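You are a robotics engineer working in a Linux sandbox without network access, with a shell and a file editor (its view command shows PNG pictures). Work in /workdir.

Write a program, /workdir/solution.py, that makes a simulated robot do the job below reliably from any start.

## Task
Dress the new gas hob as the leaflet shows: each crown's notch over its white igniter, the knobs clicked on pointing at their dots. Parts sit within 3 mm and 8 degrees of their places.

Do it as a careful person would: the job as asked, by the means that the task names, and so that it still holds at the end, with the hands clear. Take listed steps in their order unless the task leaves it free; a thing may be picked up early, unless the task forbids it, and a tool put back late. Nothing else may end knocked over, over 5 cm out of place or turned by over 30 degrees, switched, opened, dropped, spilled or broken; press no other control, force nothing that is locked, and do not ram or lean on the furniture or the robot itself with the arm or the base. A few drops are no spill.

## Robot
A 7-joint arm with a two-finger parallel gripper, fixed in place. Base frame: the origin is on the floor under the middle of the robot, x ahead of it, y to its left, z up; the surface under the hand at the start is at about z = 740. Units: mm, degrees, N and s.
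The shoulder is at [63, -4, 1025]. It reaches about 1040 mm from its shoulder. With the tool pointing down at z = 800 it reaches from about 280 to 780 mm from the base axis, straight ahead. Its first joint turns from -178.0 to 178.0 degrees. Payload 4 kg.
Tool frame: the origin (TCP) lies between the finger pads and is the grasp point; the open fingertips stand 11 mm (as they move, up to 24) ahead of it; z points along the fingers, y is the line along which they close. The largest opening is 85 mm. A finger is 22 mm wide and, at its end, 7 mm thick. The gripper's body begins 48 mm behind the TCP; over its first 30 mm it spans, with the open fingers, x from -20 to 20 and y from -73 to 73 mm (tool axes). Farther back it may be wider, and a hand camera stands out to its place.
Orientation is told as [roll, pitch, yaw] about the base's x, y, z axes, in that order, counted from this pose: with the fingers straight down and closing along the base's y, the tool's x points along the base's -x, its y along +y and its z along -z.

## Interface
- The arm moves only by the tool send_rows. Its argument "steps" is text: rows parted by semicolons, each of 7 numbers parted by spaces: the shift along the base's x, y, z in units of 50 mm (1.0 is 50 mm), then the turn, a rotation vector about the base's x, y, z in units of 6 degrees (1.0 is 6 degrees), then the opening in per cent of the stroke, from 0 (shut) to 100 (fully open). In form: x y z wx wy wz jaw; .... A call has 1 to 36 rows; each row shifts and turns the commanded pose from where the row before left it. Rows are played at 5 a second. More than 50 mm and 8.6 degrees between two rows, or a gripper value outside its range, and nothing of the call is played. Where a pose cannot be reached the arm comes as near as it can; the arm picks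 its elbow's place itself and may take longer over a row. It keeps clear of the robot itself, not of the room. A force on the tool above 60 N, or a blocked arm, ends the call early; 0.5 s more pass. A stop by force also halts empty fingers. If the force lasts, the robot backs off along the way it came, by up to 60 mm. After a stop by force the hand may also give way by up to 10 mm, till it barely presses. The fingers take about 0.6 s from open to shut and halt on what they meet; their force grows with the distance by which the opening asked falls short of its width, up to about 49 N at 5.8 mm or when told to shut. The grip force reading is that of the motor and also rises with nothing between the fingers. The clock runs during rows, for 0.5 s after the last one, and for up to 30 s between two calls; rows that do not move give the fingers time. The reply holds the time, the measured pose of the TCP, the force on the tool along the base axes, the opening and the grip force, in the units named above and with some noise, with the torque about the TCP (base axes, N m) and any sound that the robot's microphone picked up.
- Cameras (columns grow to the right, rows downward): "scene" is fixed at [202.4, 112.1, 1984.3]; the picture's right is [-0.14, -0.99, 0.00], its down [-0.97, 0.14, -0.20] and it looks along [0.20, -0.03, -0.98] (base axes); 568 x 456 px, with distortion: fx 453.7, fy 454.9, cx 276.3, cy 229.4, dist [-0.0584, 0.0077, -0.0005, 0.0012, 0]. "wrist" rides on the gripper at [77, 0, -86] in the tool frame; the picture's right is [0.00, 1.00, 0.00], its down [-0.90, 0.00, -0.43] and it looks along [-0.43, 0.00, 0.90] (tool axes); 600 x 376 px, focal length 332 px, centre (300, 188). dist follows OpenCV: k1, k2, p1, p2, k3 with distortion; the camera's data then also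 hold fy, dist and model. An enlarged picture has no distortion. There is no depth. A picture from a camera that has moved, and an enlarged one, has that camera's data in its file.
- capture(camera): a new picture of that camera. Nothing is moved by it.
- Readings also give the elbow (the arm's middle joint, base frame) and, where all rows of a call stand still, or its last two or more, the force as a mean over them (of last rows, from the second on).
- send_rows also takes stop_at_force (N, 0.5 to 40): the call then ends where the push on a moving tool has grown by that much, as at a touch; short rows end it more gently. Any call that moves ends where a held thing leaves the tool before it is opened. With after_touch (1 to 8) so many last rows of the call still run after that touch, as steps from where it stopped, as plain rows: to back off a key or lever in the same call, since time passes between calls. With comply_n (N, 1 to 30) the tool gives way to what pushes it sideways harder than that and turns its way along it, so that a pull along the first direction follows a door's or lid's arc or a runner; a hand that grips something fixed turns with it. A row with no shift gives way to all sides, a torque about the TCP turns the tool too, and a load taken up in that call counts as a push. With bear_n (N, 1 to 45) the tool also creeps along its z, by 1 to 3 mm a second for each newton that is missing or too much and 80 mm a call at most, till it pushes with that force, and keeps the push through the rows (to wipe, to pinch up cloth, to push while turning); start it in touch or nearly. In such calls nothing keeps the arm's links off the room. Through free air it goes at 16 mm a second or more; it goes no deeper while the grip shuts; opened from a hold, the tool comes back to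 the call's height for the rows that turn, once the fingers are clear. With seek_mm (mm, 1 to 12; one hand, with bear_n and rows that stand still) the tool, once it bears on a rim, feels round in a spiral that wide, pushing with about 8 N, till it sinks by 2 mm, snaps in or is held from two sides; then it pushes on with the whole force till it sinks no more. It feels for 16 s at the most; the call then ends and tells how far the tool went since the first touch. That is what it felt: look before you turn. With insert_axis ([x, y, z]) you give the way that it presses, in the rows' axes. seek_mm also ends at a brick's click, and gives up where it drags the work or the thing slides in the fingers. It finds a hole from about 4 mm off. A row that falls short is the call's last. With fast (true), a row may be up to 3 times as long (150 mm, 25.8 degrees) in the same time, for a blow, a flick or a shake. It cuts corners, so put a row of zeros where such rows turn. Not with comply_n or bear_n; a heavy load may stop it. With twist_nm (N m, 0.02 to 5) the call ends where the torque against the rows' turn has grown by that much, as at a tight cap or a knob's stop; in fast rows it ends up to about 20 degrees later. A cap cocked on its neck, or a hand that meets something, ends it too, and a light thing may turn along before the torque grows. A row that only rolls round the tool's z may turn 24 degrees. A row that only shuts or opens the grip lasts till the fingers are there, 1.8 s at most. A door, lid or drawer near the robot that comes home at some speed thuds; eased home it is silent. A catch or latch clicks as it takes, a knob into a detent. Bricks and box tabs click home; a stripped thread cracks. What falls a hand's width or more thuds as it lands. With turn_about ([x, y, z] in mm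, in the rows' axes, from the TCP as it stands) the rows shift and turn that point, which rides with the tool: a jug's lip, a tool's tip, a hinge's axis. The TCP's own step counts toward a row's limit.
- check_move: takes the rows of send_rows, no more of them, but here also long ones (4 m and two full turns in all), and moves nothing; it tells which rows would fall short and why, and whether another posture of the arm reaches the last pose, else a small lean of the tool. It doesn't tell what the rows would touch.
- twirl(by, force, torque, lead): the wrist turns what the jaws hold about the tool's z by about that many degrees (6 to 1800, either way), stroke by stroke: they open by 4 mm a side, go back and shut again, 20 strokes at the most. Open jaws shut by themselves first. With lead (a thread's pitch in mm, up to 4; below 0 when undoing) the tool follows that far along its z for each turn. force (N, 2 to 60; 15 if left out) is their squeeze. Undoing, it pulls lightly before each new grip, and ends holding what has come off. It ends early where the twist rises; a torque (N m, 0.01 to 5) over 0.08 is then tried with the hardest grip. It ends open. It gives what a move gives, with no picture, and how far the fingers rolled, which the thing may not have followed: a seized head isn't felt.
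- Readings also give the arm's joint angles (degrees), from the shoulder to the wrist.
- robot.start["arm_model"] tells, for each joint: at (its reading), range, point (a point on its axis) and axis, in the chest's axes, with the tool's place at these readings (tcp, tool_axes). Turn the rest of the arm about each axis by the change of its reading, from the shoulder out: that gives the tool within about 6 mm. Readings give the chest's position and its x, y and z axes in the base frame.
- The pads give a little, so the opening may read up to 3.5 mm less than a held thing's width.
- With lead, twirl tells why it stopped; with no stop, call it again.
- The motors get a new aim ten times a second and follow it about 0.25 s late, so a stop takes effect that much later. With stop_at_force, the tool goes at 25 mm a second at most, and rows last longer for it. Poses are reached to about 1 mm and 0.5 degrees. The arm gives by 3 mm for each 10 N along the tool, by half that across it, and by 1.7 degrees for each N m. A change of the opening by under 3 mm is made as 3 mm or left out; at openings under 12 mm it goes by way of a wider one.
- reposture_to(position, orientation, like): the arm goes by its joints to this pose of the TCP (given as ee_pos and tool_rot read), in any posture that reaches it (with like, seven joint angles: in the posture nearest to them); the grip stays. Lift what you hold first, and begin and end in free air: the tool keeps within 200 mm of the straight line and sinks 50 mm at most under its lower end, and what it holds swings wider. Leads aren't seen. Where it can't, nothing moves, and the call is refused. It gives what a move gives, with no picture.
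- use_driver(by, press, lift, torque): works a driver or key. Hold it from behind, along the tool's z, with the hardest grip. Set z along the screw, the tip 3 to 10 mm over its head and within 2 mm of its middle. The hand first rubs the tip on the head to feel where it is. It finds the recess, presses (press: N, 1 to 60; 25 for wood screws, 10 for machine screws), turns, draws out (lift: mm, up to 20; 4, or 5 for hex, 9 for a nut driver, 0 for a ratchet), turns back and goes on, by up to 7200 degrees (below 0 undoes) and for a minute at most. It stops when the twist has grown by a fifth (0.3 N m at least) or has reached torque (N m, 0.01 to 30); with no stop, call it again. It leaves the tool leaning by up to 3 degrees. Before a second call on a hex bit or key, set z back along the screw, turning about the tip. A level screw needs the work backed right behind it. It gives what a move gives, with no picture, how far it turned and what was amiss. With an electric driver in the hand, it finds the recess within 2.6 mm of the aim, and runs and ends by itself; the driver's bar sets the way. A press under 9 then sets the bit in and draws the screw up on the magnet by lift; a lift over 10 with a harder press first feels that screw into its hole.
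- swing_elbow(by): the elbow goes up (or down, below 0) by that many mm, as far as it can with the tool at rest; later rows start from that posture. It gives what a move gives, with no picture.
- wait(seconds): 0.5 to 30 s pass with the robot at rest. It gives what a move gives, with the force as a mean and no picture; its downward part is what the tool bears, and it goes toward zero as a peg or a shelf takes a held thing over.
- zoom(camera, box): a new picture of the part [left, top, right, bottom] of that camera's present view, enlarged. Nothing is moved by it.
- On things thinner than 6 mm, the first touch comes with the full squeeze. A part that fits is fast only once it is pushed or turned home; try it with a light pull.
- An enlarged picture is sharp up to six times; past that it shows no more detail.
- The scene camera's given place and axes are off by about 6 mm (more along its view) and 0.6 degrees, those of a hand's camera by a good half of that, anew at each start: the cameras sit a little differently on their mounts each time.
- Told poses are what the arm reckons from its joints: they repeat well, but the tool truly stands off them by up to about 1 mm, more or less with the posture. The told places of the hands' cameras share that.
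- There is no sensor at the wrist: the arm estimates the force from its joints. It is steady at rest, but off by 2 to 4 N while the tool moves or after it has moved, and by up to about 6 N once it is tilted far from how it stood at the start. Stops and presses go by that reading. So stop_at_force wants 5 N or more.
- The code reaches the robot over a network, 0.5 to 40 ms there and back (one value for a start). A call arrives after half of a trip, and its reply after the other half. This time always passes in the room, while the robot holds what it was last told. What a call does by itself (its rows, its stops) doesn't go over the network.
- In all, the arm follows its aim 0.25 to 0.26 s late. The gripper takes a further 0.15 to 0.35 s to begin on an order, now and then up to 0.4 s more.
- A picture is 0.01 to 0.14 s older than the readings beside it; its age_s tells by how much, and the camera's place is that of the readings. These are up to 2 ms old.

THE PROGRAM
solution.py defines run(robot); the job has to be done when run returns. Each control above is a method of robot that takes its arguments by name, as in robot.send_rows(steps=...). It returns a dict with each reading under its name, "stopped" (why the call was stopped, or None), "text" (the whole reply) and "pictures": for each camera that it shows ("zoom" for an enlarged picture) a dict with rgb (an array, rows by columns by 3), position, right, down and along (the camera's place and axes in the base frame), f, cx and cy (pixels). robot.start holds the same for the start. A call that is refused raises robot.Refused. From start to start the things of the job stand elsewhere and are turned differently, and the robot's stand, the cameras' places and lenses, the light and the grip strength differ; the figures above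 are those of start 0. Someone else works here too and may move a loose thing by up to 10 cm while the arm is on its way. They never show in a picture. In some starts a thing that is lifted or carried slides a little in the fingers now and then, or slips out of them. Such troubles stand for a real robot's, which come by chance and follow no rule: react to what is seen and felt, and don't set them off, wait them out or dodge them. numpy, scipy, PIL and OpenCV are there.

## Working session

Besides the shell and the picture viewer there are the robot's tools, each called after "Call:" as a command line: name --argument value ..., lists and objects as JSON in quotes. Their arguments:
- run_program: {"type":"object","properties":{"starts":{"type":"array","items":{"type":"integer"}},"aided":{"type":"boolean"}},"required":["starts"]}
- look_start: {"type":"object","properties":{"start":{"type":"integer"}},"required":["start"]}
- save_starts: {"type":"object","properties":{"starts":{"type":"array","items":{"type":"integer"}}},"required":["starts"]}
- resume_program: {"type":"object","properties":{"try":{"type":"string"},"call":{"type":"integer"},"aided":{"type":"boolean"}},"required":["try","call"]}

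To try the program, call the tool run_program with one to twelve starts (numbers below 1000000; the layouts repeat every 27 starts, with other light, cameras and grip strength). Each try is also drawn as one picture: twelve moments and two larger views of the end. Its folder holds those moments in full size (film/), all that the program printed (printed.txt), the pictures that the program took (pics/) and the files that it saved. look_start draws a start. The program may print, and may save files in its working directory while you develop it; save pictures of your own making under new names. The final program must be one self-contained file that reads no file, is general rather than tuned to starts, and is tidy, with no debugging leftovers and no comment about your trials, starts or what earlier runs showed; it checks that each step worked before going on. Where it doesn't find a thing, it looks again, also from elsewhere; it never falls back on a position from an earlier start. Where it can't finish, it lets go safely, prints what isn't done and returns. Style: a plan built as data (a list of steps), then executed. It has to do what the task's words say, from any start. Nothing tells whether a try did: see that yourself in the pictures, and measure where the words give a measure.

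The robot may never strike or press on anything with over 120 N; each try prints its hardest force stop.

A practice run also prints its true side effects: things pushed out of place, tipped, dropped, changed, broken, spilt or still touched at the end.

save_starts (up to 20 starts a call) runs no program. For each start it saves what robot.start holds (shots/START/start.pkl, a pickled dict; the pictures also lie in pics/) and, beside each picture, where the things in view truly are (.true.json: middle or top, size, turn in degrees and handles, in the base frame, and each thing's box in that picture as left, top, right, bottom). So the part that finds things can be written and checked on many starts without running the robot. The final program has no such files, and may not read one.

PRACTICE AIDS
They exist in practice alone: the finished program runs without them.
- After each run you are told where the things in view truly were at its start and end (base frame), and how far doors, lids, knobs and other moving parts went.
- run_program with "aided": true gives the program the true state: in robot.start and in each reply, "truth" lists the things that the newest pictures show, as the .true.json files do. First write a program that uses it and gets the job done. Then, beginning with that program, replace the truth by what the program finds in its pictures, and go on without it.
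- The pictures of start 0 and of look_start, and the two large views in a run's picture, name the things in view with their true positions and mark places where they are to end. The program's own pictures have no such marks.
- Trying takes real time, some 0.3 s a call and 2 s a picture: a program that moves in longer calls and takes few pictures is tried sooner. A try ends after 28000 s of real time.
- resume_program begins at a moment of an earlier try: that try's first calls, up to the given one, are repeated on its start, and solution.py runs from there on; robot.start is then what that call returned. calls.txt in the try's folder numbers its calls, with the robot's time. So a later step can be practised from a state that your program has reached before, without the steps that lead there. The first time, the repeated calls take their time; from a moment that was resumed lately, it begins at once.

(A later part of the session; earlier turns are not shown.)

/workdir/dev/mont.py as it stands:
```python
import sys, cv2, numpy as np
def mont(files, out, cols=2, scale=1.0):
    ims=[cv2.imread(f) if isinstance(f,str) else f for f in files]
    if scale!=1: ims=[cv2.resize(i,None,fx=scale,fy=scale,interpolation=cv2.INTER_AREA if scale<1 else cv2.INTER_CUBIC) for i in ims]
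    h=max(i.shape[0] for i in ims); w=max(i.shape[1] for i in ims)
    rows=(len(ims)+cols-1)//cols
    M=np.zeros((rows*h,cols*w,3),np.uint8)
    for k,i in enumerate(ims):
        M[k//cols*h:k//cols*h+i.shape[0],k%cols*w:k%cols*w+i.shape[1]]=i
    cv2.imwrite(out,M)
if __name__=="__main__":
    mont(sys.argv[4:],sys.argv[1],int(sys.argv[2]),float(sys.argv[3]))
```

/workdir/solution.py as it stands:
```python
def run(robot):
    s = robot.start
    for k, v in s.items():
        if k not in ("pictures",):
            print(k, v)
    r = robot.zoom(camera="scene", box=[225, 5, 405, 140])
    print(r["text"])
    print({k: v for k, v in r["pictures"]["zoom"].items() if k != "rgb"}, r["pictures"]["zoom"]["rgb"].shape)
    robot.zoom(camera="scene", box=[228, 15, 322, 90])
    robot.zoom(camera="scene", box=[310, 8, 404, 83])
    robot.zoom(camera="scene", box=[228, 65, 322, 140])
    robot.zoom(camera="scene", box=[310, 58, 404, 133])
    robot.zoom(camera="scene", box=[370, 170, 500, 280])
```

View /workdir/dev/a.png

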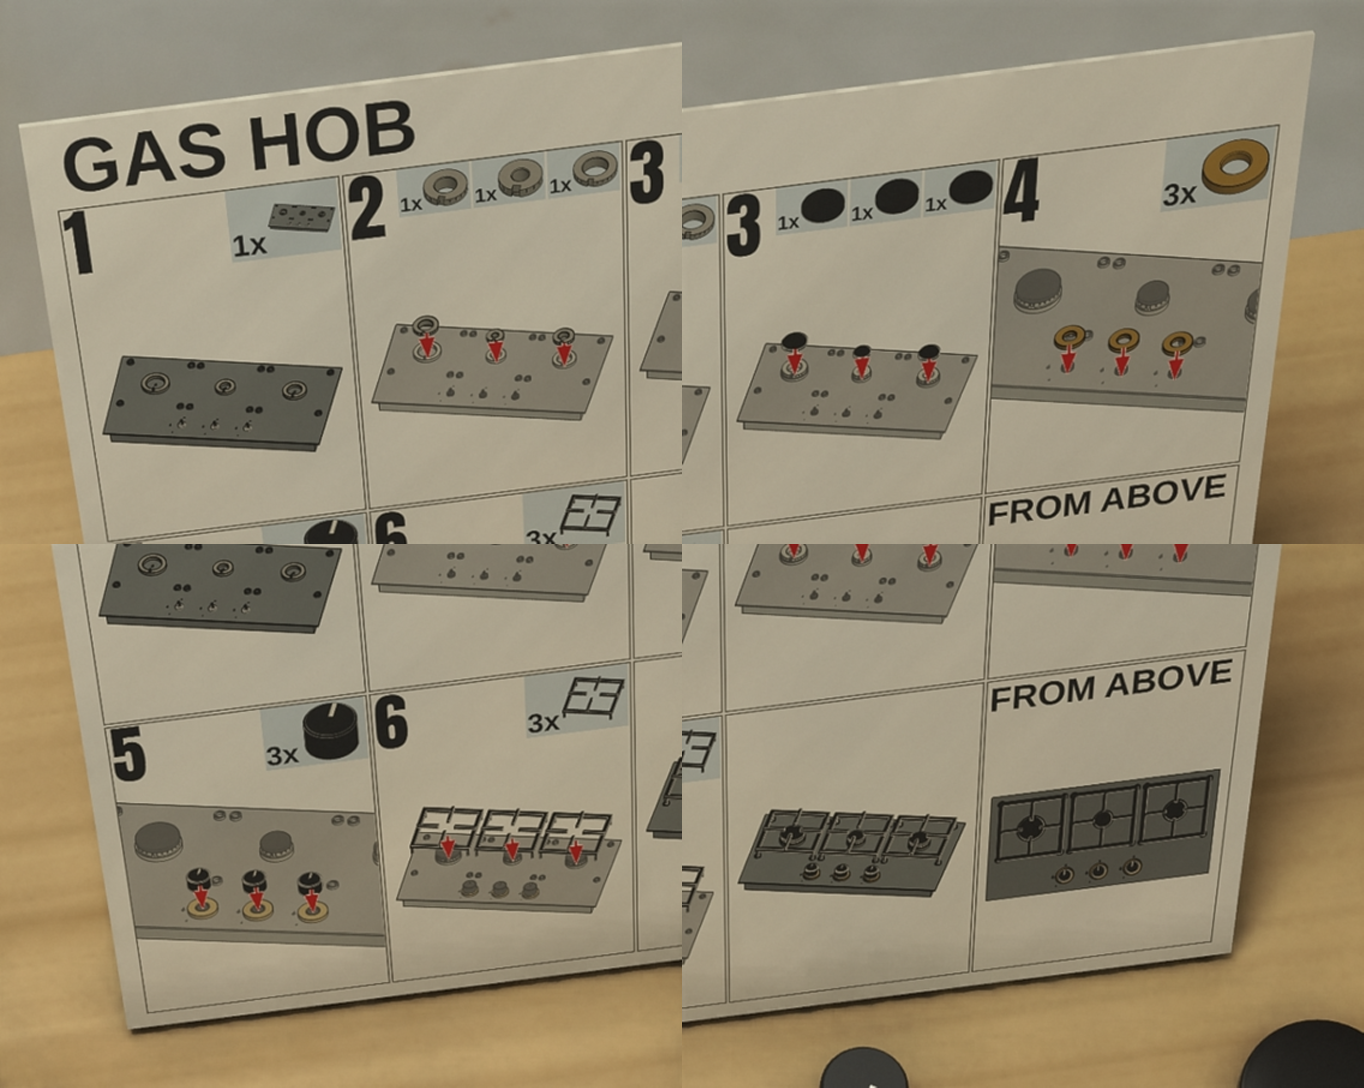

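View /workdir/dev/b.png

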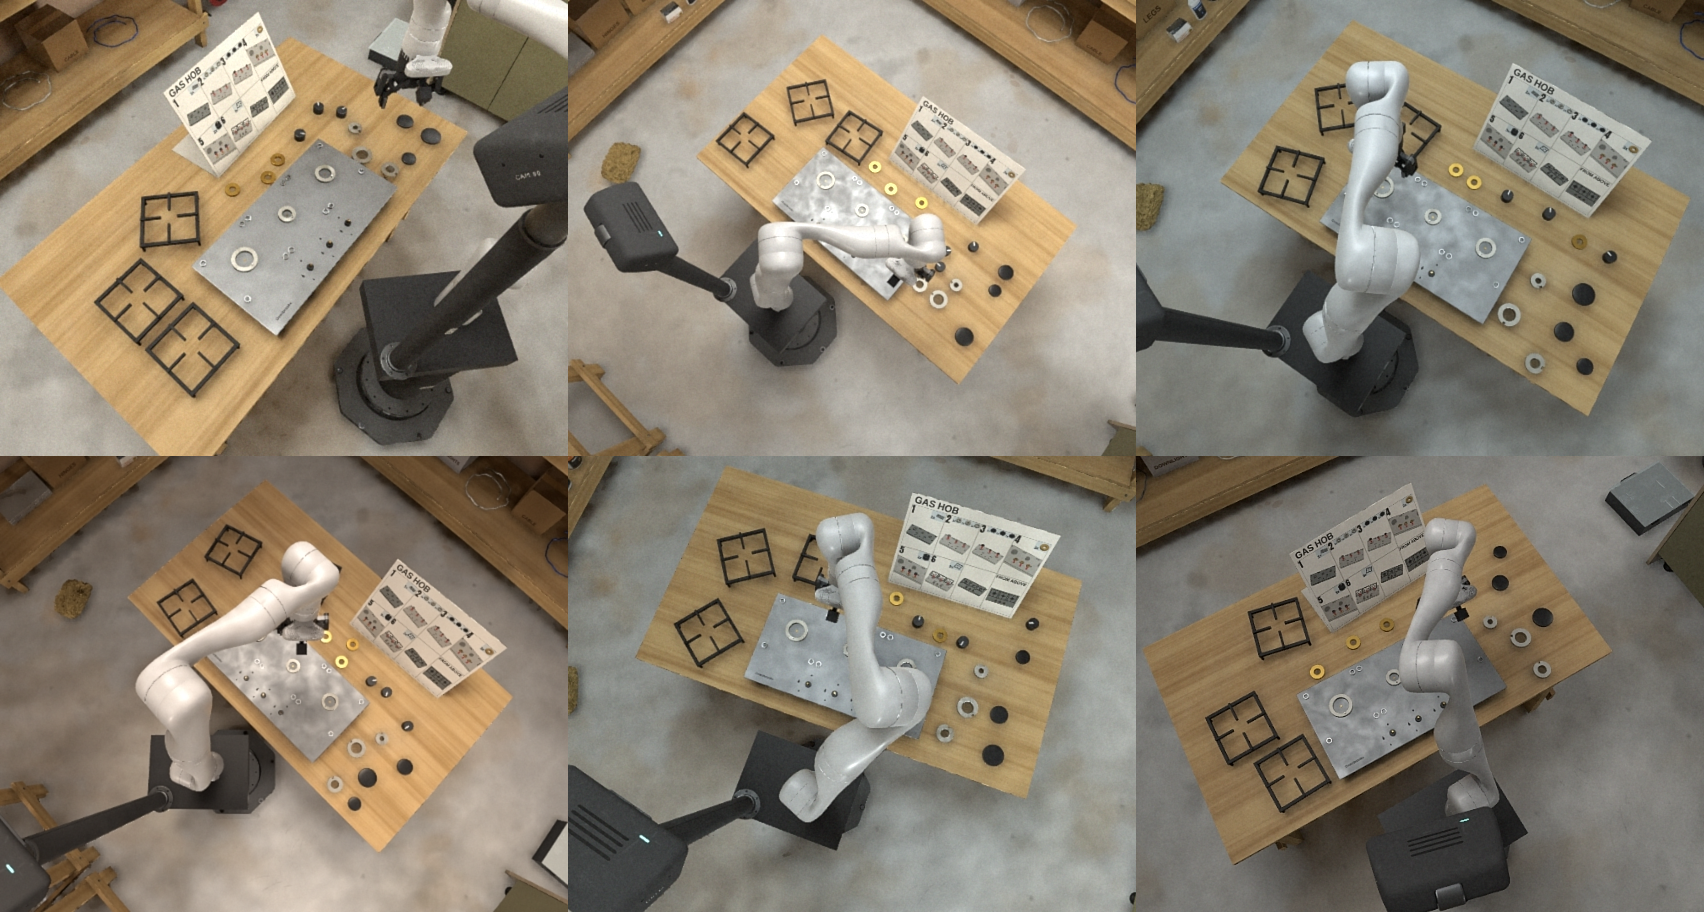

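View /workdir/dev/c.png

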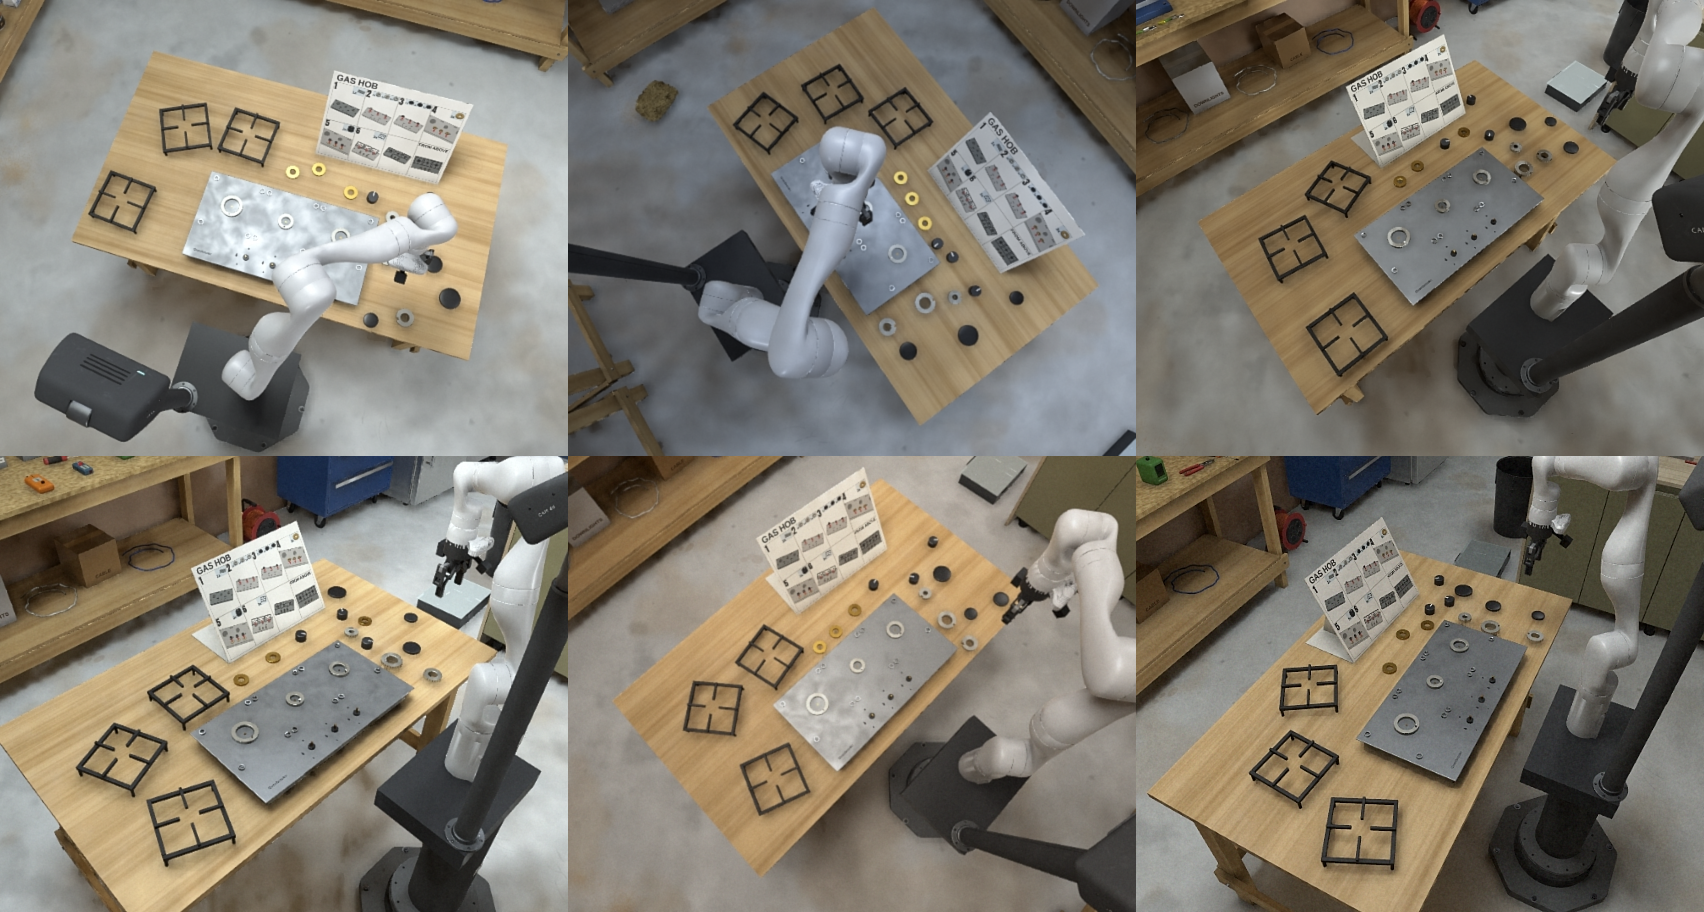

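```bash
cd /workdir && cat > dev/stats.py <<'EOF'
import pickle, json, numpy as np, glob
np.set_printoptions(precision=2,suppress=True,linewidth=200)
for s in range(14):
    st=pickle.load(open(f'shots/{s}/start.pkl','rb'))
    T=json.load(open(f'shots/{s}/pics/000_scene.true.json'))['things']
    w=st['pictures']['wrist']; c=st['pictures']['scene']
    print(s, st['ee_pos'], st['tool_rot'], st['joint angles'], st['chest position'], 'wrist f',w['f'], w['rgb'].shape,[k for k in w if k not in('rgb','position','right','down','along','f','cx','cy','age_s')], np.array(w['position'])-st['ee_pos'], w['along'])
    print('   scene', c['position'], c['f'], c['rgb'].shape)
    print('   ', '; '.join(f"{t['name'].split()[0][0]}{t['name'].split()[-1]} {t['centre'][0]:.0f},{t['centre'][1]:.0f},{t['yaw']:.0f}" for t in T))
    print('   ', [(t['size'],t['foot_top_z']) for t in T if t['name']=='gas hob'], sorted(set(tuple(t['size']) for t in T if t['name']!='gas hob')))
EOF
python3 dev/stats.py; python3 dev/mont.py dev/b.png 3 1 shots/{1,2,3,4,5,6,7,8,9,10,11,12}/pics/000_wrist.png
```

```text
0 [366.7, 277.3, 1087.6] [0.0, 0.0, -0.1] [34.9, 14.4, -9.4, 82.4, 2.3, 83.5, 135.7] [-0.1, -0.1, 1024.7] wrist f 331.9 (376, 600, 3) [] [-76.8  -0.4  86.8] [ 0.43 -0.   -0.9 ]
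   scene [ 202.4  112.1 1984.3] 453.7 (456, 568, 3)
    lcrown 435,-342,12; scrown 453,-242,4; mcrown 306,-283,137; lcap 680,-299,-166; scap 349,-365,2; mcap 464,-493,52; bbezel 636,-57,65; bbezel 683,37,158; bbezel 650,-202,-13; psupport 402,483,89; psupport 646,522,-19; psupport 716,283,22; hknob 706,-114,145; hknob 559,-274,-35; hknob 631,-384,148; ghob 441,80,-90
    [([560.0, 291.0, 65.0], [740.0, 805.0])] [(36.0, 36.0, 25.0), (44.0, 43.0, 19.0), (44.0, 44.0, 8.0), (46.0, 46.0, 15.0), (54.0, 54.0, 19.0), (56.0, 56.0, 15.0), (64.0, 64.0, 19.0), (66.0, 66.0, 15.0), (164.0, 164.0, 47.0)]
1 [456.6, 125.7, 1089.4] [0.0, -0.1, 0.1] [-23.0, 24.7, -62.7, 80.6, 21.8, 87.6, 141.7] [0.0, -0.1, 1024.8] wrist f 331.9 (376, 600, 3) [] [-77.8  -0.4  87.1] [ 0.43  0.   -0.9 ]
   scene [-257.1  483.  1823.8] 436.1 (456, 568, 3)
    lcrown 568,142,44; scrown 679,142,-57; mcrown 505,67,-55; lcap 628,-99,-97; scap 545,-5,-102; mcap 698,-31,-48; bbezel 486,549,-44; bbezel 520,439,-48; bbezel 584,403,-29; psupport 19,667,-47; psupport 156,804,-45; psupport 387,728,91; hknob 669,323,153; hknob 779,247,-89; hknob 755,173,-144; ghob 326,368,-45
    [([560.0, 291.0, 65.0], [740.0, 805.0])] [(36.0, 36.0, 25.0), (44.0, 43.0, 19.0), (44.0, 44.0, 8.0), (46.0, 46.0, 15.0), (54.0, 54.0, 19.0), (56.0, 56.0, 15.0), (64.0, 64.0, 19.0), (66.0, 66.0, 15.0), (164.0, 164.0, 47.0)]
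2 [368.6, -274.8, 1098.1] [0.0, 0.0, -0.1] [-32.9, 13.6, 11.8, 81.3, -2.8, 85.3, -135.4] [0.1, -0.1, 1024.8] wrist f 331.9 (376, 600, 3) [] [-76.4   0.8  86.7] [ 0.43 -0.   -0.9 ]
   scene [  83.5 -281.3 2320.8] 437.8 (456, 568, 3)
    lcrown 420,-434,179; scrown 502,-451,-169; mcrown 419,-350,99; lcap 379,-584,18; scap 580,-571,-51; mcap 660,-563,-85; bbezel 664,63,155; bbezel 667,-164,-74; bbezel 634,-41,80; psupport 416,517,1; psupport 703,435,-36; psupport 700,200,6; hknob 578,-347,-136; hknob 518,-367,-2; hknob 657,-415,-49; ghob 440,-20,-90
    [([560.0, 291.0, 65.0], [740.0, 805.0])] [(36.0, 36.0, 25.0), (44.0, 43.0, 19.0), (44.0, 44.0, 8.0), (46.0, 46.0, 15.0), (54.0, 54.0, 19.0), (56.0, 56.0, 15.0), (64.0, 64.0, 19.0), (66.0, 66.0, 15.0), (164.0, 164.0, 47.0)]
3 [458.1, 96.3, 1068.7] [0.0, -0.1, 0.0] [-26.6, 23.1, -59.3, 85.1, 19.9, 83.0, 147.0] [0.1, 0.1, 1024.7] wrist f 331.9 (376, 600, 3) [] [-76.4  -0.3  86.6] [ 0.43  0.   -0.9 ]
   scene [ 116.7 -197.6 2002.9] 432.7 (456, 568, 3)
    lcrown 362,-351,-94; scrown 492,-376,-41; mcrown 284,-476,-2; lcap 530,-508,-16; scap 351,-601,-134; mcap 404,-508,43; bbezel 671,6,-82; bbezel 664,-63,-81; bbezel 668,-429,161; psupport 375,427,-163; psupport 658,435,-138; psupport 692,207,85; hknob 676,-173,-83; hknob 693,-309,-67; hknob 670,-525,-19; ghob 441,-20,-90
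    [([560.0, 291.0, 65.0], [740.0, 805.0])] [(36.0, 36.0, 25.0), (44.0, 43.0, 19.0), (44.0, 44.0, 8.0), (46.0, 46.0, 15.0), (54.0, 54.0, 19.0), (56.0, 56.0, 15.0), (64.0, 64.0, 19.0), (66.0, 66.0, 15.0), (164.0, 164.0, 47.0)]
4 [421.5, -285.8, 1091.2] [0.0, 0.0, 0.0] [-22.6, 20.9, 24.4, 73.6, -8.5, 87.2, -134.0] [-0.0, -0.1, 1024.8] wrist f 331.9 (376, 600, 3) [] [-77.3  -0.3  86.7] [ 0.43  0.   -0.9 ]
   scene [ 108.6 -219.8 1956.8] 342.1 (456, 568, 3)
    lcrown 117,-505,129; scrown 149,-596,95; mcrown -4,-427,109; lcap 16,-542,139; scap -70,-494,-15; mcap 52,-674,47; bbezel 493,-510,-140; bbezel 523,-411,-34; bbezel 427,-467,-34; psupport 630,104,36; psupport 865,-64,-30; psupport 756,-368,151; hknob 354,-570,-174; hknob 313,-623,66; hknob 192,-692,34; ghob 368,-255,-135
    [([560.0, 291.0, 65.0], [740.0, 805.0])] [(36.0, 36.0, 25.0), (44.0, 43.0, 19.0), (44.0, 44.0, 8.0), (46.0, 46.0, 15.0), (54.0, 54.0, 19.0), (56.0, 56.0, 15.0), (64.0, 64.0, 19.0), (66.0, 66.0, 15.0), (164.0, 164.0, 47.0)]
5 [538.8, 70.1, 1011.2] [0.0, 0.1, -0.1] [-22.3, 35.4, -54.6, 78.6, 28.6, 80.3, 148.1] [0.0, 0.2, 1024.9] wrist f 331.9 (376, 600, 3) [] [-76.3   0.7  87. ] [ 0.43  0.   -0.9 ]
   scene [ 158.1  -58.1 1985. ] 406.2 (456, 568, 3)
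    lcrown 443,-366,-42; scrown 567,-374,85; mcrown 343,-324,75; lcap 330,-484,-20; scap 658,-491,-3; mcap 455,-468,142; bbezel 688,50,-4; bbezel 709,-49,-104; bbezel 638,-220,-180; psupport 393,473,-38; psupport 672,461,-146; psupport 735,209,-90; hknob 654,-139,-92; hknob 638,-293,71; hknob 774,-491,21; ghob 441,30,-90
    [([560.0, 291.0, 65.0], [740.0, 805.0])] [(36.0, 36.0, 25.0), (44.0, 43.0, 19.0), (44.0, 44.0, 8.0), (46.0, 46.0, 15.0), (54.0, 54.0, 19.0), (56.0, 56.0, 15.0), (64.0, 64.0, 19.0), (66.0, 66.0, 15.0), (164.0, 164.0, 47.0)]
6 [510.3, -187.8, 1029.8] [-0.1, -0.1, -0.1] [2.0, 28.3, 40.9, 77.9, -18.4, 80.3, -141.7] [-0.1, -0.2, 1024.8] wrist f 331.9 (376, 600, 3) [] [-77.    0.9  87.2] [ 0.43 -0.   -0.9 ]
   scene [ -12.5  194.4 2235.6] 517.7 (456, 568, 3)
    lcrown 417,-435,141; scrown 511,-380,53; mcrown 295,-433,81; lcap 444,-539,-115; scap 717,-553,-166; mcap 617,-488,-145; bbezel 667,29,-40; bbezel 669,-93,-3; bbezel 634,171,42; psupport 384,370,93; psupport 578,444,2; psupport 821,212,169; hknob 691,-259,-176; hknob 641,-367,-157; ghob 440,-20,-90; gleaflet 848,-125,-83
    [([560.0, 291.0, 65.0], [740.0, 805.0])] [(36.0, 36.0, 25.0), (44.0, 43.0, 19.0), (44.0, 44.0, 8.0), (46.0, 46.0, 15.0), (54.0, 54.0, 19.0), (56.0, 56.0, 15.0), (64.0, 64.0, 19.0), (66.0, 66.0, 15.0), (164.0, 164.0, 47.0), (420.0, 193.0, 265.0)]
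7 [456.8, -294.3, 1020.1] [-0.1, 0.0, 0.0] [-22.7, 27.1, 22.5, 77.4, -10.2, 77.5, -134.7] [-0.1, -0.2, 1024.7] wrist f 331.9 (376, 600, 3) [] [-76.9  -0.5  87.2] [ 0.43 -0.   -0.9 ]
   scene [  64.1  -78.1 2305.2] 509.0 (456, 568, 3)
    lcrown 532,-305,-156; scrown 658,-293,-102; mcrown 357,-401,-155; lcap 455,-524,-177; scap 321,-304,79; mcap 548,-454,-175; bbezel 722,59,107; bbezel 757,-21,44; bbezel 707,-143,-159; psupport 457,557,86; psupport 763,450,-65; psupport 796,234,-93; hknob 708,-215,-91; hknob 760,-396,93; hknob 692,-389,129; ghob 491,30,-90
    [([560.0, 291.0, 65.0], [740.0, 805.0])] [(36.0, 36.0, 25.0), (44.0, 43.0, 19.0), (44.0, 44.0, 8.0), (46.0, 46.0, 15.0), (54.0, 54.0, 19.0), (56.0, 56.0, 15.0), (64.0, 64.0, 19.0), (66.0, 66.0, 15.0), (164.0, 164.0, 47.0)]
8 [459.8, 12.2, 1079.8] [-0.1, -0.1, 0.0] [-46.9, 39.1, -92.3, 84.9, 39.4, 95.4, 138.5] [-0.1, -0.1, 1024.7] wrist f 331.9 (376, 600, 3) [] [-76.3   0.3  86.7] [ 0.43 -0.   -0.9 ]
   scene [ 310.5 -168.7 1930.6] 364.7 (456, 568, 3)
    lcrown 522,-326,77; scrown 612,-366,58; mcrown 380,-317,63; lcap 576,-487,-17; scap 779,-485,-16; mcap 391,-416,-178; bbezel 708,58,-144; bbezel 696,-24,-90; bbezel 680,-117,-108; psupport 435,487,107; psupport 690,448,177; psupport 833,233,-90; hknob 671,-195,97; hknob 685,-260,-14; hknob 679,-388,-98; ghob 491,30,-90
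    [([560.0, 291.0, 65.0], [740.0, 805.0])] [(36.0, 36.0, 25.0), (44.0, 43.0, 19.0), (44.0, 44.0, 8.0), (46.0, 46.0, 15.0), (54.0, 54.0, 19.0), (56.0, 56.0, 15.0), (64.0, 64.0, 19.0), (66.0, 66.0, 15.0), (164.0, 164.0, 47.0)]
9 [283.0, -362.6, 1096.0] [0.0, 0.0, -0.1] [-42.5, 15.7, 22.3, 79.6, -6.0, 85.8, -115.6] [-0.1, -0.2, 1024.8] wrist f 331.9 (376, 600, 3) [] [-76.    0.1  87.1] [ 0.43 -0.   -0.9 ]
   scene [  46.1  511.  1787.5] 369.5 (456, 568, 3)
    lcrown 433,-313,-89; scrown 519,-365,46; mcrown 425,-414,125; lcap 597,-463,-70; scap 524,-573,101; mcap 390,-528,11; bbezel 675,54,117; bbezel 689,-36,22; bbezel 701,-277,-25; psupport 355,496,-91; psupport 681,476,-7; psupport 779,238,23; hknob 699,-178,153; hknob 623,-334,33; hknob 805,-414,-101
    [] [(36.0, 36.0, 25.0), (44.0, 43.0, 19.0), (44.0, 44.0, 8.0), (46.0, 46.0, 15.0), (54.0, 54.0, 19.0), (56.0, 56.0, 15.0), (64.0, 64.0, 19.0), (66.0, 66.0, 15.0), (164.0, 164.0, 47.0)]
10 [360.8, -284.5, 1001.1] [0.0, 0.0, -0.1] [-40.5, 16.8, 4.0, 95.1, -1.3, 68.1, -135.2] [-0.1, -0.0, 1024.8] wrist f 331.9 (376, 600, 3) [] [-77.2   0.4  86.1] [ 0.43 -0.   -0.9 ]
   scene [-260.8  961.5 1867.8] 563.6 (456, 568, 3)
    lcrown 429,-174,-27; scrown 603,-188,15; mcrown 307,-210,103; lcap 790,-327,59; scap 525,-397,113; mcap 427,-272,158; bbezel 680,207,110; bbezel 690,71,174; bbezel 620,-276,-7; psupport 387,609,159; psupport 649,622,-156; psupport 716,367,-89; hknob 700,-58,117; hknob 688,-240,-125; hknob 535,-185,109
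    [] [(36.0, 36.0, 25.0), (44.0, 43.0, 19.0), (44.0, 44.0, 8.0), (46.0, 46.0, 15.0), (54.0, 54.0, 19.0), (56.0, 56.0, 15.0), (64.0, 64.0, 19.0), (66.0, 66.0, 15.0), (164.0, 164.0, 47.0)]
11 [290.0, -305.7, 1053.7] [0.0, 0.0, 0.0] [-52.7, 10.5, 0.6, 93.3, -0.1, 76.1, -126.7] [0.1, 0.0, 1024.8] wrist f 331.9 (376, 600, 3) [] [-77.2   0.8  87. ] [ 0.43 -0.   -0.9 ]
   scene [ 271.2  351.  1955. ] 385.8 (456, 568, 3)
    lcrown 443,-316,-85; scrown 563,-341,-179; mcrown 332,-305,143; lcap 575,-448,-145; scap 400,-398,144; mcap 360,-519,21; bbezel 683,60,-82; bbezel 686,-19,-115; bbezel 697,-123,136; psupport 466,456,-20; psupport 766,449,40; psupport 770,204,12; hknob 716,-238,-166; hknob 631,-359,-57; hknob 687,-526,139
    [] [(36.0, 36.0, 25.0), (44.0, 43.0, 19.0), (44.0, 44.0, 8.0), (46.0, 46.0, 15.0), (54.0, 54.0, 19.0), (56.0, 56.0, 15.0), (64.0, 64.0, 19.0), (66.0, 66.0, 15.0), (164.0, 164.0, 47.0)]
12 [353.3, -311.6, 1003.4] [0.0, 0.0, 0.0] [-45.3, 18.4, 2.2, 92.2, -0.8, 69.3, -132.4] [0.2, 0.1, 1024.7] wrist f 331.9 (376, 600, 3) [] [-77.    0.9  86.7] [ 0.43 -0.   -0.9 ]
   scene [  64.  1059.8 1874.7] 522.8 (456, 568, 3)
    lcrown 444,-267,-58; scrown 540,-275,-148; mcrown 296,-291,91; lcap 607,-422,59; scap 322,-409,-33; mcap 479,-387,-17; bbezel 654,51,-177; bbezel 692,-110,129; bbezel 641,-190,122; psupport 439,576,25; psupport 686,498,86; psupport 811,251,33; hknob 667,-262,-180; hknob 625,-336,-92; hknob 711,-434,-46
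    [] [(36.0, 36.0, 25.0), (44.0, 43.0, 19.0), (44.0, 44.0, 8.0), (46.0, 46.0, 15.0), (54.0, 54.0, 19.0), (56.0, 56.0, 15.0), (64.0, 64.0, 19.0), (66.0, 66.0, 15.0), (164.0, 164.0, 47.0)]
13 [288.0, -371.8, 1019.6] [-0.1, 0.0, 0.0] [-58.4, 18.8, 0.3, 88.6, -0.1, 72.5, -121.3] [-0.0, -0.1, 1024.7] wrist f 331.9 (376, 600, 3) [] [-76.7   1.   87.1] [ 0.43 -0.   -0.9 ]
   scene [ 225.4   87.2 1967.4] 420.8 (456, 568, 3)
    lcrown 419,-392,-169; scrown 558,-401,168; mcrown 308,-389,34; lcap 604,-522,115; scap 305,-566,131; mcap 472,-536,-57; bbezel 664,27,15; bbezel 640,-66,21; bbezel 644,-187,147; psupport 390,401,-61; psupport 643,442,-13; psupport 754,190,162; hknob 669,-315,178; hknob 635,-432,63; hknob 828,-513,57
    [] [(36.0, 36.0, 25.0), (44.0, 43.0, 19.0), (44.0, 44.0, 8.0), (46.0, 46.0, 15.0), (54.0, 54.0, 19.0), (56.0, 56.0, 15.0), (64.0, 64.0, 19.0), (66.0, 66.0, 15.0), (164.0, 164.0, 47.0)]
```

View /workdir/dev/b.png

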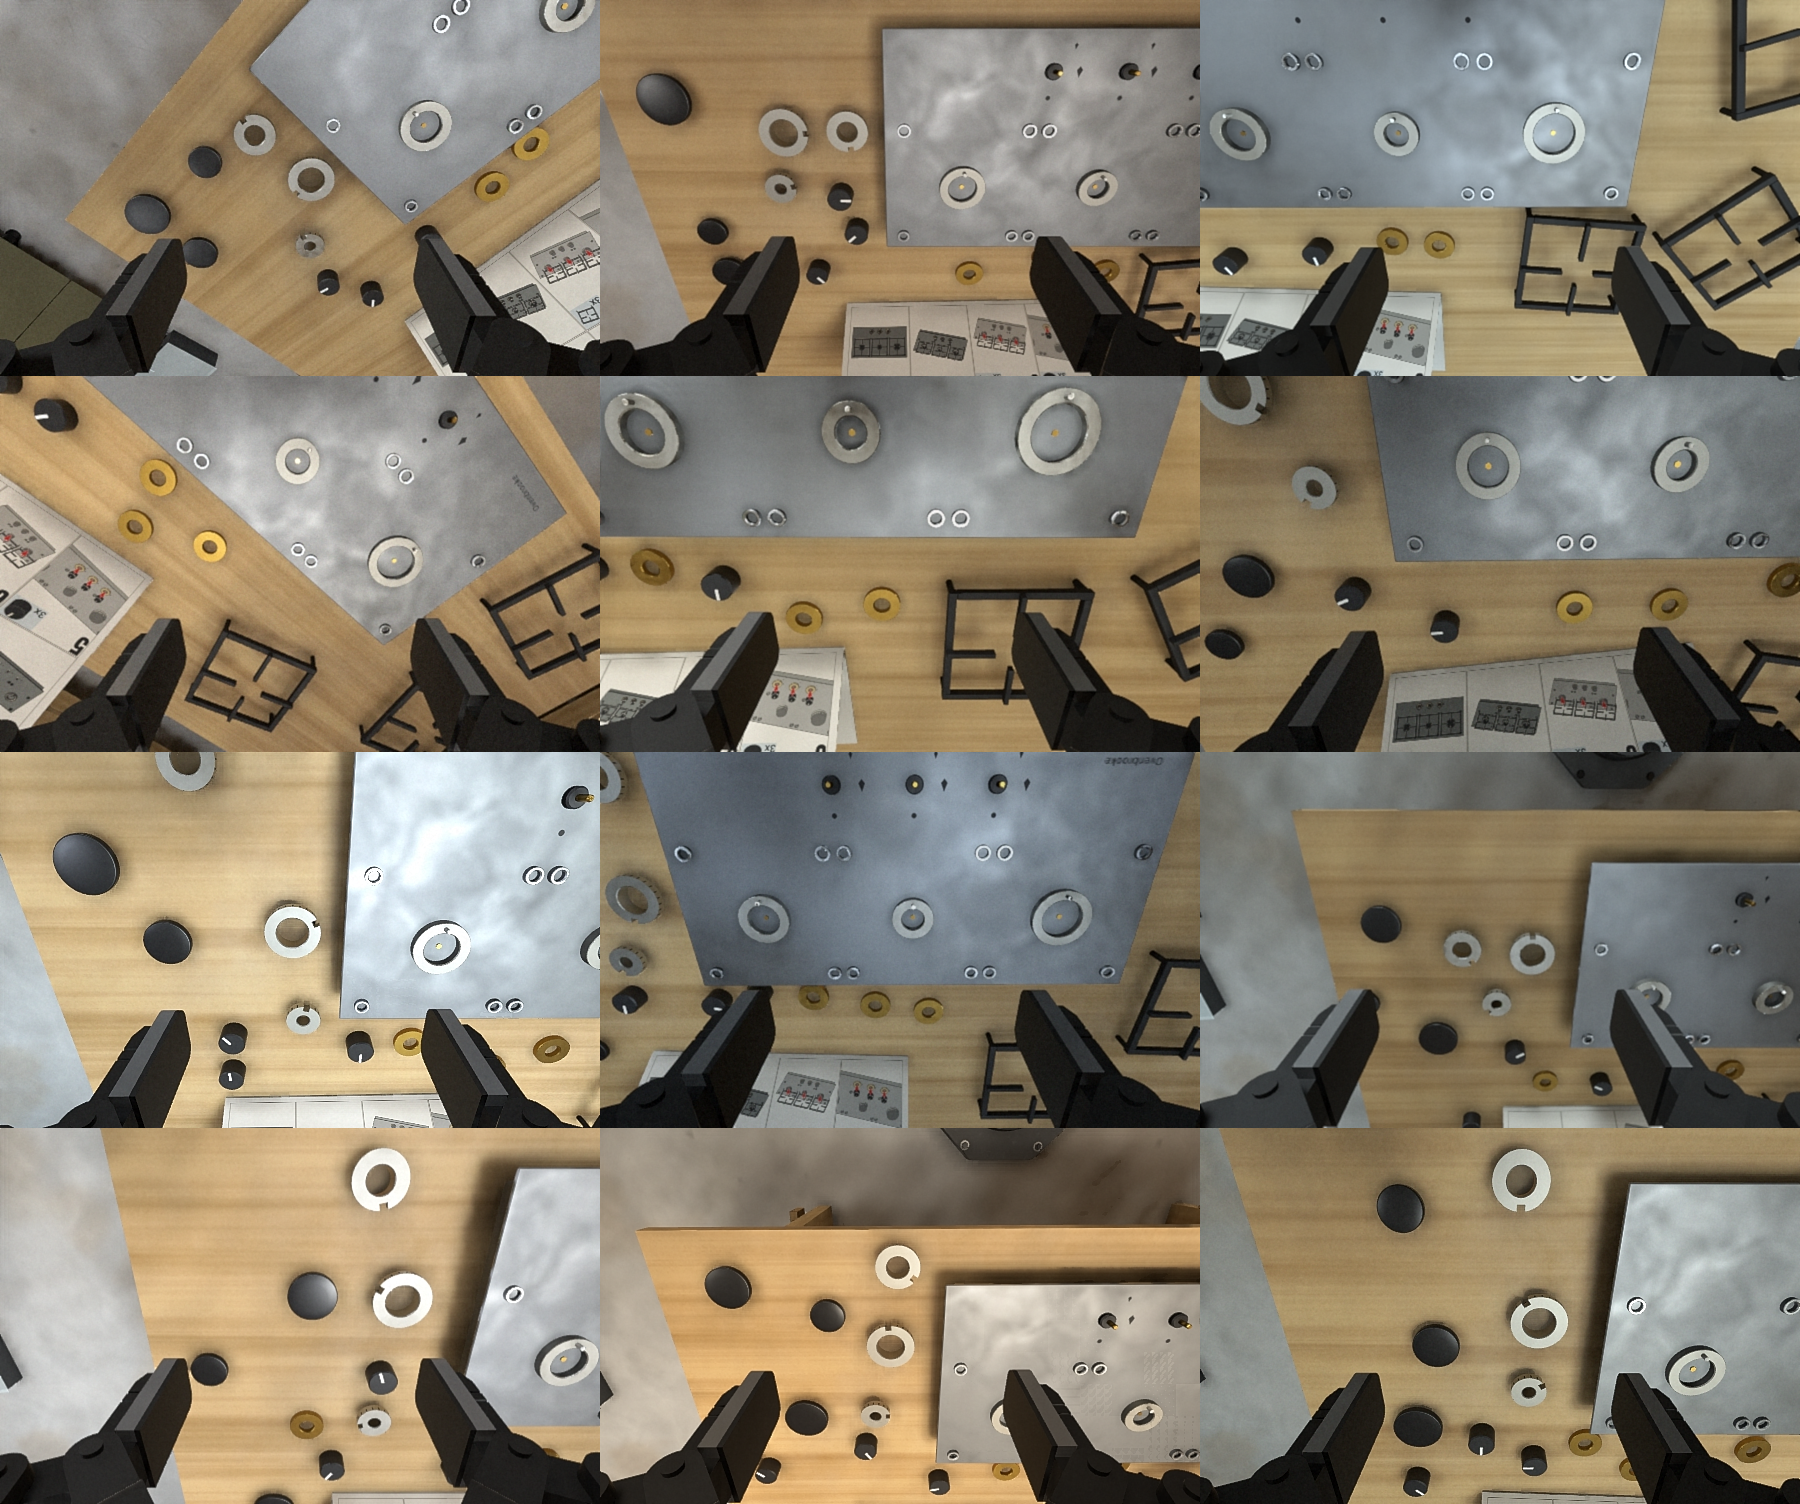

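```bash
cd /workdir && cat > dev/lib0.py <<'EOF'
import math, time, pickle
import numpy as np, cv2
from scipy.spatial.transform import Rotation as Rot
np.set_printoptions(precision=2,suppress=True,linewidth=200)
R0=np.diag([-1.,1.,-1.])
def rpy2R(r): return Rot.from_euler('xyz',r,degrees=True).as_matrix()@R0
def R2rpy(R): return Rot.from_matrix(R@R0).as_euler('xyz',degrees=True)
def toolR(yaw,tilt=0.):
    # tilt>0 swings the camera's view toward the vertical
    return Rot.from_euler('z',yaw,degrees=True).as_matrix()@Rot.from_euler('y',tilt,degrees=True).as_matrix()@R0
class Arm:
    def __init__(s,robot):
        s.r=robot; s.last=robot.start; s.jaw=100.; s.log=[]
    @property
    def p(s): return np.array(s.last['ee_pos'],float)
    @property
    def R(s): return rpy2R(s.last['tool_rot'])
    def show(s,tag=''):
        l=s.last; print(tag,l['clock'],l['ee_pos'],l['tool_rot'],'F',l['force'],'M',l['moment'],'w',l['grip_width'],l['finger_force'],l['joint angles'],l['stopped'])
    def go(s,p,R=None,jaw=None,step=45.,turn=8.,rv=None,extra=0,**kw):
        if jaw is not None: s.jaw=jaw
        d=np.array(p,float)-s.p
        if rv is None: rv=np.zeros(3) if R is None else Rot.from_matrix(R@s.R.T).as_rotvec(degrees=True)
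        n=max(1,math.ceil(np.linalg.norm(d)/step),math.ceil(np.linalg.norm(rv)/turn))
        row=' '.join('%.4f'%v for v in [*(d/n/50),*(np.array(rv)/n/6),s.jaw])
        rows=[row]*n+['0 0 0 0 0 0 %.2f'%s.jaw]*extra
        while rows:
            t=time.time()
            s.last=s.r.send_rows(steps=';'.join(rows[:36]),**kw); rows=rows[36:]
            s.dt=time.time()-t
            if s.last['stopped']: break
        return s.last
    def jump(s,p,R,like=None):
        kw={} if like is None else {'like':like}
        s.last=s.r.reposture_to(position=[float(v) for v in p],orientation=[float(v) for v in R2rpy(R)],**kw)
    def snap(s,tag,box=None,cam='wrist'):
        r=s.r.capture(camera=cam) if box is None else s.r.zoom(camera=cam,box=box)
        pic=dict(r['pictures'][cam if box is None else 'zoom'])
        s.log.append(dict(tag=tag,pic=pic,p=s.p,rot=s.last['tool_rot'],q=s.last['joint angles'],w=s.last['grip_width'],truth=r.get('truth')))
        return pic
    def view(s,target,dist,yaw,tilt):
        R=toolR(yaw,tilt); along=R@np.array([-.429,0,.9033])
        cam=np.array(target,float)-along*dist
        return cam-R@np.array([77,0,-86.]),R
    def save(s): pickle.dump(s.log,open('log.pkl','wb'))
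EOF
cat > dev/t1.py <<'EOF'
def run(robot):
    a=Arm(robot)
    a.go([400,200,1050],toolR(0)); a.show('a'); print(a.dt, list(a.last.keys()), list(a.last['pictures'].keys())); print(a.last['text'])
    a.go(a.p,rv=[0,0,90]); a.show()
    a.go(a.p,rv=[0,0,90]); a.show()
    for tag,t,dist,yaw,tilt in [('hob',[441,80,780],420,180,25),('hobL',[441,200,780],300,180,25),('hobR',[441,-40,780],300,180,25),('hob90',[441,80,780],330,90,25),('hob0',[441,80,780],330,180,-10)]:
        p,R=a.view(t,dist,yaw,tilt); a.go(p,R); a.show(tag); t0=time.time(); a.snap(tag); print(time.time()-t0)
        if tag in('hobL','hobR'):
            for b in ([0,0,300,188],[300,0,600,188],[150,94,450,282]): a.snap(tag,b)
    for tag,t,dist,yaw,tilt in [('spin',[345,80,790],180,180,10),('spin',[345,80,790],180,180,-25),('spin',[345,80,790],180,90,-25),('burn',[495,262,790],180,180,10),('burn',[495,262,790],180,180,-25),('burn',[495,262,790],180,90,-25)]:
        p,R=a.view(t,dist,yaw,tilt); a.go(p,R); a.show(tag); a.snap(tag); a.snap(tag,[200,125,400,251])
    a.save()
EOF
cat dev/lib0.py dev/t1.py > solution.py
```

```text
(no output)
```

Call:
run_program --starts '[0]' --aided true

```text
start 0: the program ran to its end; ended at 14 s after 37 calls; force stops 0; side effects: none; picture: runs/003_start0/film.png
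truly, at the start (base frame, mm): large burner crown middle [435.0, -342.0, 749.0], turned 12.0 degrees; small burner crown middle [453.0, -242.0, 749.0], turned 4.0 degrees; medium burner crown middle [306.0, -283.0, 749.0], turned 137.0 degrees; large burner cap middle [680.0, -299.0, 747.0], turned -166.0 degrees; small burner cap middle [349.0, -365.0, 747.0], turned 2.0 degrees; medium burner cap middle [464.0, -493.0, 747.0], turned 52.0 degrees; brass knob bezel middle [636.0, -57.0, 744.0], turned 65.0 degrees; brass knob bezel middle [683.0, 37.0, 744.0], turned 158.0 degrees; brass knob bezel middle [650.0, -202.0, 744.0], turned -13.0 degrees; pan support middle [402.0, 483.0, 763.0], turned 89.0 degrees; pan support middle [646.0, 522.0, 763.0], turned -19.0 degrees; pan support middle [716.0, 283.0, 763.0], turned 22.0 degrees; hob knob middle [706.0, -114.0, 752.0], turned 145.0 degrees; hob knob middle [559.0, -274.0, 752.0], turned -35.0 degrees; hob knob middle [631.0, -384.0, 752.0], turned 148.0 degrees; gas hob middle [441.0, 80.0, 772.0], turned -90.0 degrees
truly, at the end (base frame, mm): large burner crown middle [435.0, -342.0, 749.0], turned 12.0 degrees; medium burner crown middle [306.0, -283.0, 749.0], turned 137.0 degrees; large burner cap middle [680.0, -299.0, 747.0], turned -166.0 degrees; small burner cap middle [349.0, -365.0, 747.0], turned 2.0 degrees; medium burner cap middle [464.0, -493.0, 747.0], turned 52.0 degrees; brass knob bezel middle [636.0, -57.0, 744.0], turned 65.0 degrees; brass knob bezel middle [683.0, 37.0, 744.0], turned 158.0 degrees; brass knob bezel middle [650.0, -202.0, 744.0], turned -13.0 degrees; pan support middle [402.0, 483.0, 763.0], turned 89.0 degrees; pan support middle [646.0, 522.0, 763.0],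 turned -19.0 degrees; pan support middle [716.0, 283.0, 763.0], turned 22.0 degrees; hob knob middle [706.0, -114.0, 752.0], turned 145.0 degrees; hob knob middle [559.0, -274.0, 752.0], turned -35.0 degrees; hob knob middle [631.0, -384.0, 752.0], turned 148.0 degrees; gas hob middle [441.0, 80.0, 772.0], turned -90.0 degrees
99.7, 199.1, 1050.1]
tool_rot: [0.1, 0.1, -0.1]
force: [-0.1, 2.3, -0.7]
moment: [-0.45, 0.1, -0.01]
grip_width: 85.1
finger_force: 0.0
joint angles: [24.8, 12.5, -6.6, 91.7, 1.3, 75.9, 148.3]
elbow: [144.0, 33.0, 1436.1]
joints allow a turn about the tool's z of: [360.0, -30.0]
chest position: [-0.1, -0.1, 1024.7]
chest axes: [[1.0, 0.0, 0.0], [0.0, 1.0, 0.0], [0.0, 0.0, 1.0]]
 4.6 [400.6, 199.7, 1050.2] [0.1, -0.1, 89.8] F [-0.2, -0.5, -0.8] M [-0.04, 0.02, 0.15] w 85.1 0.0 [-10.0, 63.7, -119.7, 90.3, 60.2, 116.1, 175.3] None
 5.3 [399.2, 199.9, 1049.2] [0.1, -0.1, 91.2] F [-0.1, 0.9, -0.4] M [-0.31, 0.1, 0.06] w 85.1 0.1 [-9.1, 64.8, -121.0, 90.7, 60.8, 117.4, 175.2] None
hob 6.0 [399.1, 199.9, 1049.2] [-0.4, 0.0, 91.7] F [0.9, 0.4, -0.2] M [-0.31, 0.27, 0.04] w 85.1 0.0 [-9.1, 64.7, -121.0, 91.1, 61.1, 117.3, 175.5] None
0.35845088958740234
hobL 6.7 [397.8, 200.2, 1049.3] [-0.4, 0.0, 91.7] F [1.4, 0.8, -0.8] M [-0.33, 0.33, 0.0] w 85.1 0.0 [-9.1, 64.6, -121.0, 91.2, 60.9, 117.3, 175.3] None
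0.28029894828796387
hobR 7.4 [397.4, 198.7, 1047.7] [-0.4, 0.0, 92.2] F [0.5, 0.6, -0.3] M [-0.28, 0.14, 0.04] w 85.1 0.1 [-9.3, 64.8, -121.2, 91.6, 60.9, 117.2, 175.6] None
0.2467339038848877
hob90 8.2 [397.1, 195.4, 1045.1] [-0.7, 1.1, 92.2] F [0.2, 1.1, -0.7] M [-0.34, 0.27, 0.12] w 85.1 0.0 [-9.2, 64.6, -120.6, 92.1, 61.0, 117.6, 175.5] None
0.2522311210632324
hob0 8.9 [397.1, 195.5, 1044.0] [-0.7, 1.1, 92.2] F [0.1, 0.7, -0.2] M [-0.28, 0.19, 0.1] w 85.1 0.1 [-9.2, 64.8, -120.6, 92.2, 61.0, 117.5, 175.4] None
0.24626660346984863
spin 9.6 [395.3, 194.1, 1041.4] [-0.7, 1.1, 92.7] F [-0.4, 1.2, -0.8] M [-0.34, 0.07, 0.0] w 85.1 0.0 [-9.5, 65.0, -120.7, 93.0, 60.9, 117.3, 175.4] None
spin 10.3 [394.2, 194.3, 1040.7] [-0.8, 0.6, 93.2] F [0.1, 1.0, -1.3] M [-0.29, 0.13, 0.01] w 85.1 0.1 [-9.7, 65.2, -121.1, 93.6, 60.9, 116.9, 175.6] None
spin 12.1 [347.7, 57.4, 871.9] [-0.2, -23.4, 90.1] F [-0.1, 2.1, -1.3] M [-0.27, -0.12, -0.02] w 85.1 0.0 [-37.3, 106.5, -143.5, 129.7, 67.4, 117.4, 175.6] None
burn 12.8 [347.8, 60.3, 872.0] [-0.6, -22.6, 90.9] F [0.2, 1.4, -1.7] M [-0.18, -0.14, -0.14] w 85.1 0.1 [-36.5, 105.8, -142.9, 129.9, 67.6, 117.3, 175.3] None
burn 13.5 [348.3, 62.3, 872.0] [-0.6, -22.6, 91.3] F [-0.1, 0.5, -0.7] M [-0.11, -0.26, -0.1] w 85.1 0.1 [-36.2, 105.8, -142.8, 129.7, 67.7, 117.3, 175.6] None
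burn 14.2 [368.3, 88.5, 870.6] [-0.4, -22.5, 90.9] F [-0.4, -0.2, -2.0] M [-0.04, -0.2, 0.08] w 85.1 0.1 [-31.5, 106.0, -141.2, 127.1, 72.4, 117.5, 175.3] None
```

```bash
cd /workdir; ls runs; ls runs/*3_start0 runs/*3_start0/pics | grep -v json; cat runs/*3_start0/calls.txt | cut -c1-150 | head
```

```text
002_start0
003_start0
runs/003_start0:
calls.txt
film
film.png
log.pkl
pics
printed.txt
solution.py

runs/003_start0/pics:
000_scene.png
000_wrist.png
006_wrist.png
008_wrist.png
009_zoom.png
010_zoom.png
011_zoom.png
013_wrist.png
014_zoom.png
015_zoom.png
016_zoom.png
018_wrist.png
020_wrist.png
022_wrist.png
023_zoom.png
026_wrist.png
027_zoom.png
029_wrist.png
030_zoom.png
032_wrist.png
033_zoom.png
035_wrist.png
036_zoom.png
038_wrist.png
039_zoom.png
1 1.1 s send_rows
2 4.6 s send_rows
3 5.3 s send_rows
4 6.0 s send_rows
5 6.0 s capture
6 6.7 s send_rows
7 6.7 s capture
8 6.7 s zoom
9 6.7 s zoom
10 6.7 s zoom
```

```bash
cd /workdir && python3 - <<'EOF'
s=open('dev/lib0.py').read()
s=s.replace("    def jump(","""    def travel(s,p,R,**kw):
        def az(p): return math.degrees(math.atan2(p[1],p[0]-60))
        def yw(R): return math.degrees(math.atan2(-R[0,1],R[1,1]))
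        wrap=lambda a:(a+180)%360-180
        q=s.last['joint angles']
        t0=wrap(yw(s.R)-az(s.p)-180)
        if abs(t0-q[6])>180: t0+=360*np.sign(q[6])
        t1=wrap(yw(R)-az(p)-180)
        dy=t1-t0+az(p)-az(s.p)
        p0=s.p;Ra=s.R
        Rz=lambda a:Rot.from_euler('z',a,degrees=True).as_matrix()
        rest=Rot.from_matrix(Ra.T@Rz(-dy)@R).as_rotvec()
        n=max(1,math.ceil(np.linalg.norm(p-p0)/45),math.ceil((abs(dy)+np.degrees(np.linalg.norm(rest)))/8.2))
        rows=[];prev=Ra
        for i in range(1,n+1):
            Ri=Rz(dy*i/n)@Ra@Rot.from_rotvec(rest*i/n).as_matrix()
            rows.append(' '.join('%.4f'%v for v in [*((p-p0)/n/50),*(Rot.from_matrix(Ri@prev.T).as_rotvec(degrees=True)/6),s.jaw]));prev=Ri
        while rows:
            s.last=s.r.send_rows(steps=';'.join(rows[:36]),**kw); rows=rows[36:]
            if s.last['stopped']: break
    def jump(""")
s=s.replace("# tilt>0 swings the camera's view toward the vertical","").replace("Rot.from_euler('y',tilt,","Rot.from_euler('y',tilt,")
open('dev/lib0.py','w').write(s)
EOF
cat > dev/t1.py <<'EOF'
def run(robot):
    a=Arm(robot)
    for tag,t,dist,yaw,tilt in [('hob',[441,80,780],420,180,25),('hobL',[441,200,780],300,180,25),('hobR',[441,-40,780],300,180,25),('hob90',[441,80,780],330,90,25),('hob0',[441,80,780],330,180,-10)]:
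        p,R=a.view(t,dist,yaw,tilt); a.travel(p,R); a.show(tag); a.snap(tag)
        if tag in('hobL','hobR'):
            for b in ([0,0,300,188],[300,0,600,188],[150,94,450,282]): a.snap(tag,b)
    for tag,t,dist,yaw,tilt in [('spin',[345,80,790],200,180,10),('spin',[345,80,790],200,180,-25),('spin',[345,80,790],200,90,-25),('burn',[495,262,790],200,180,10),('burn',[495,262,790],200,180,-25),('burn',[495,262,790],200,90,-25)]:
        p,R=a.view(t,dist,yaw,tilt); a.travel(p,R); a.show(tag); a.snap(tag); a.snap(tag,[200,125,400,251])
    a.save()
EOF
cat dev/lib0.py dev/t1.py > solution.py; python3 -c "
exec(open('dev/lib0.py').read())
for t in (25,0,-25): print(t, toolR(0,t)@np.array([-.429,0,.9033]), toolR(0,t)[:,2])"
```

```text
25 [ 0.01  0.   -1.  ] [-0.42  0.   -0.91]
0 [ 0.43  0.   -0.9 ] [ 0.  0. -1.]
-25 [ 0.77  0.   -0.64] [ 0.42  0.   -0.91]
```

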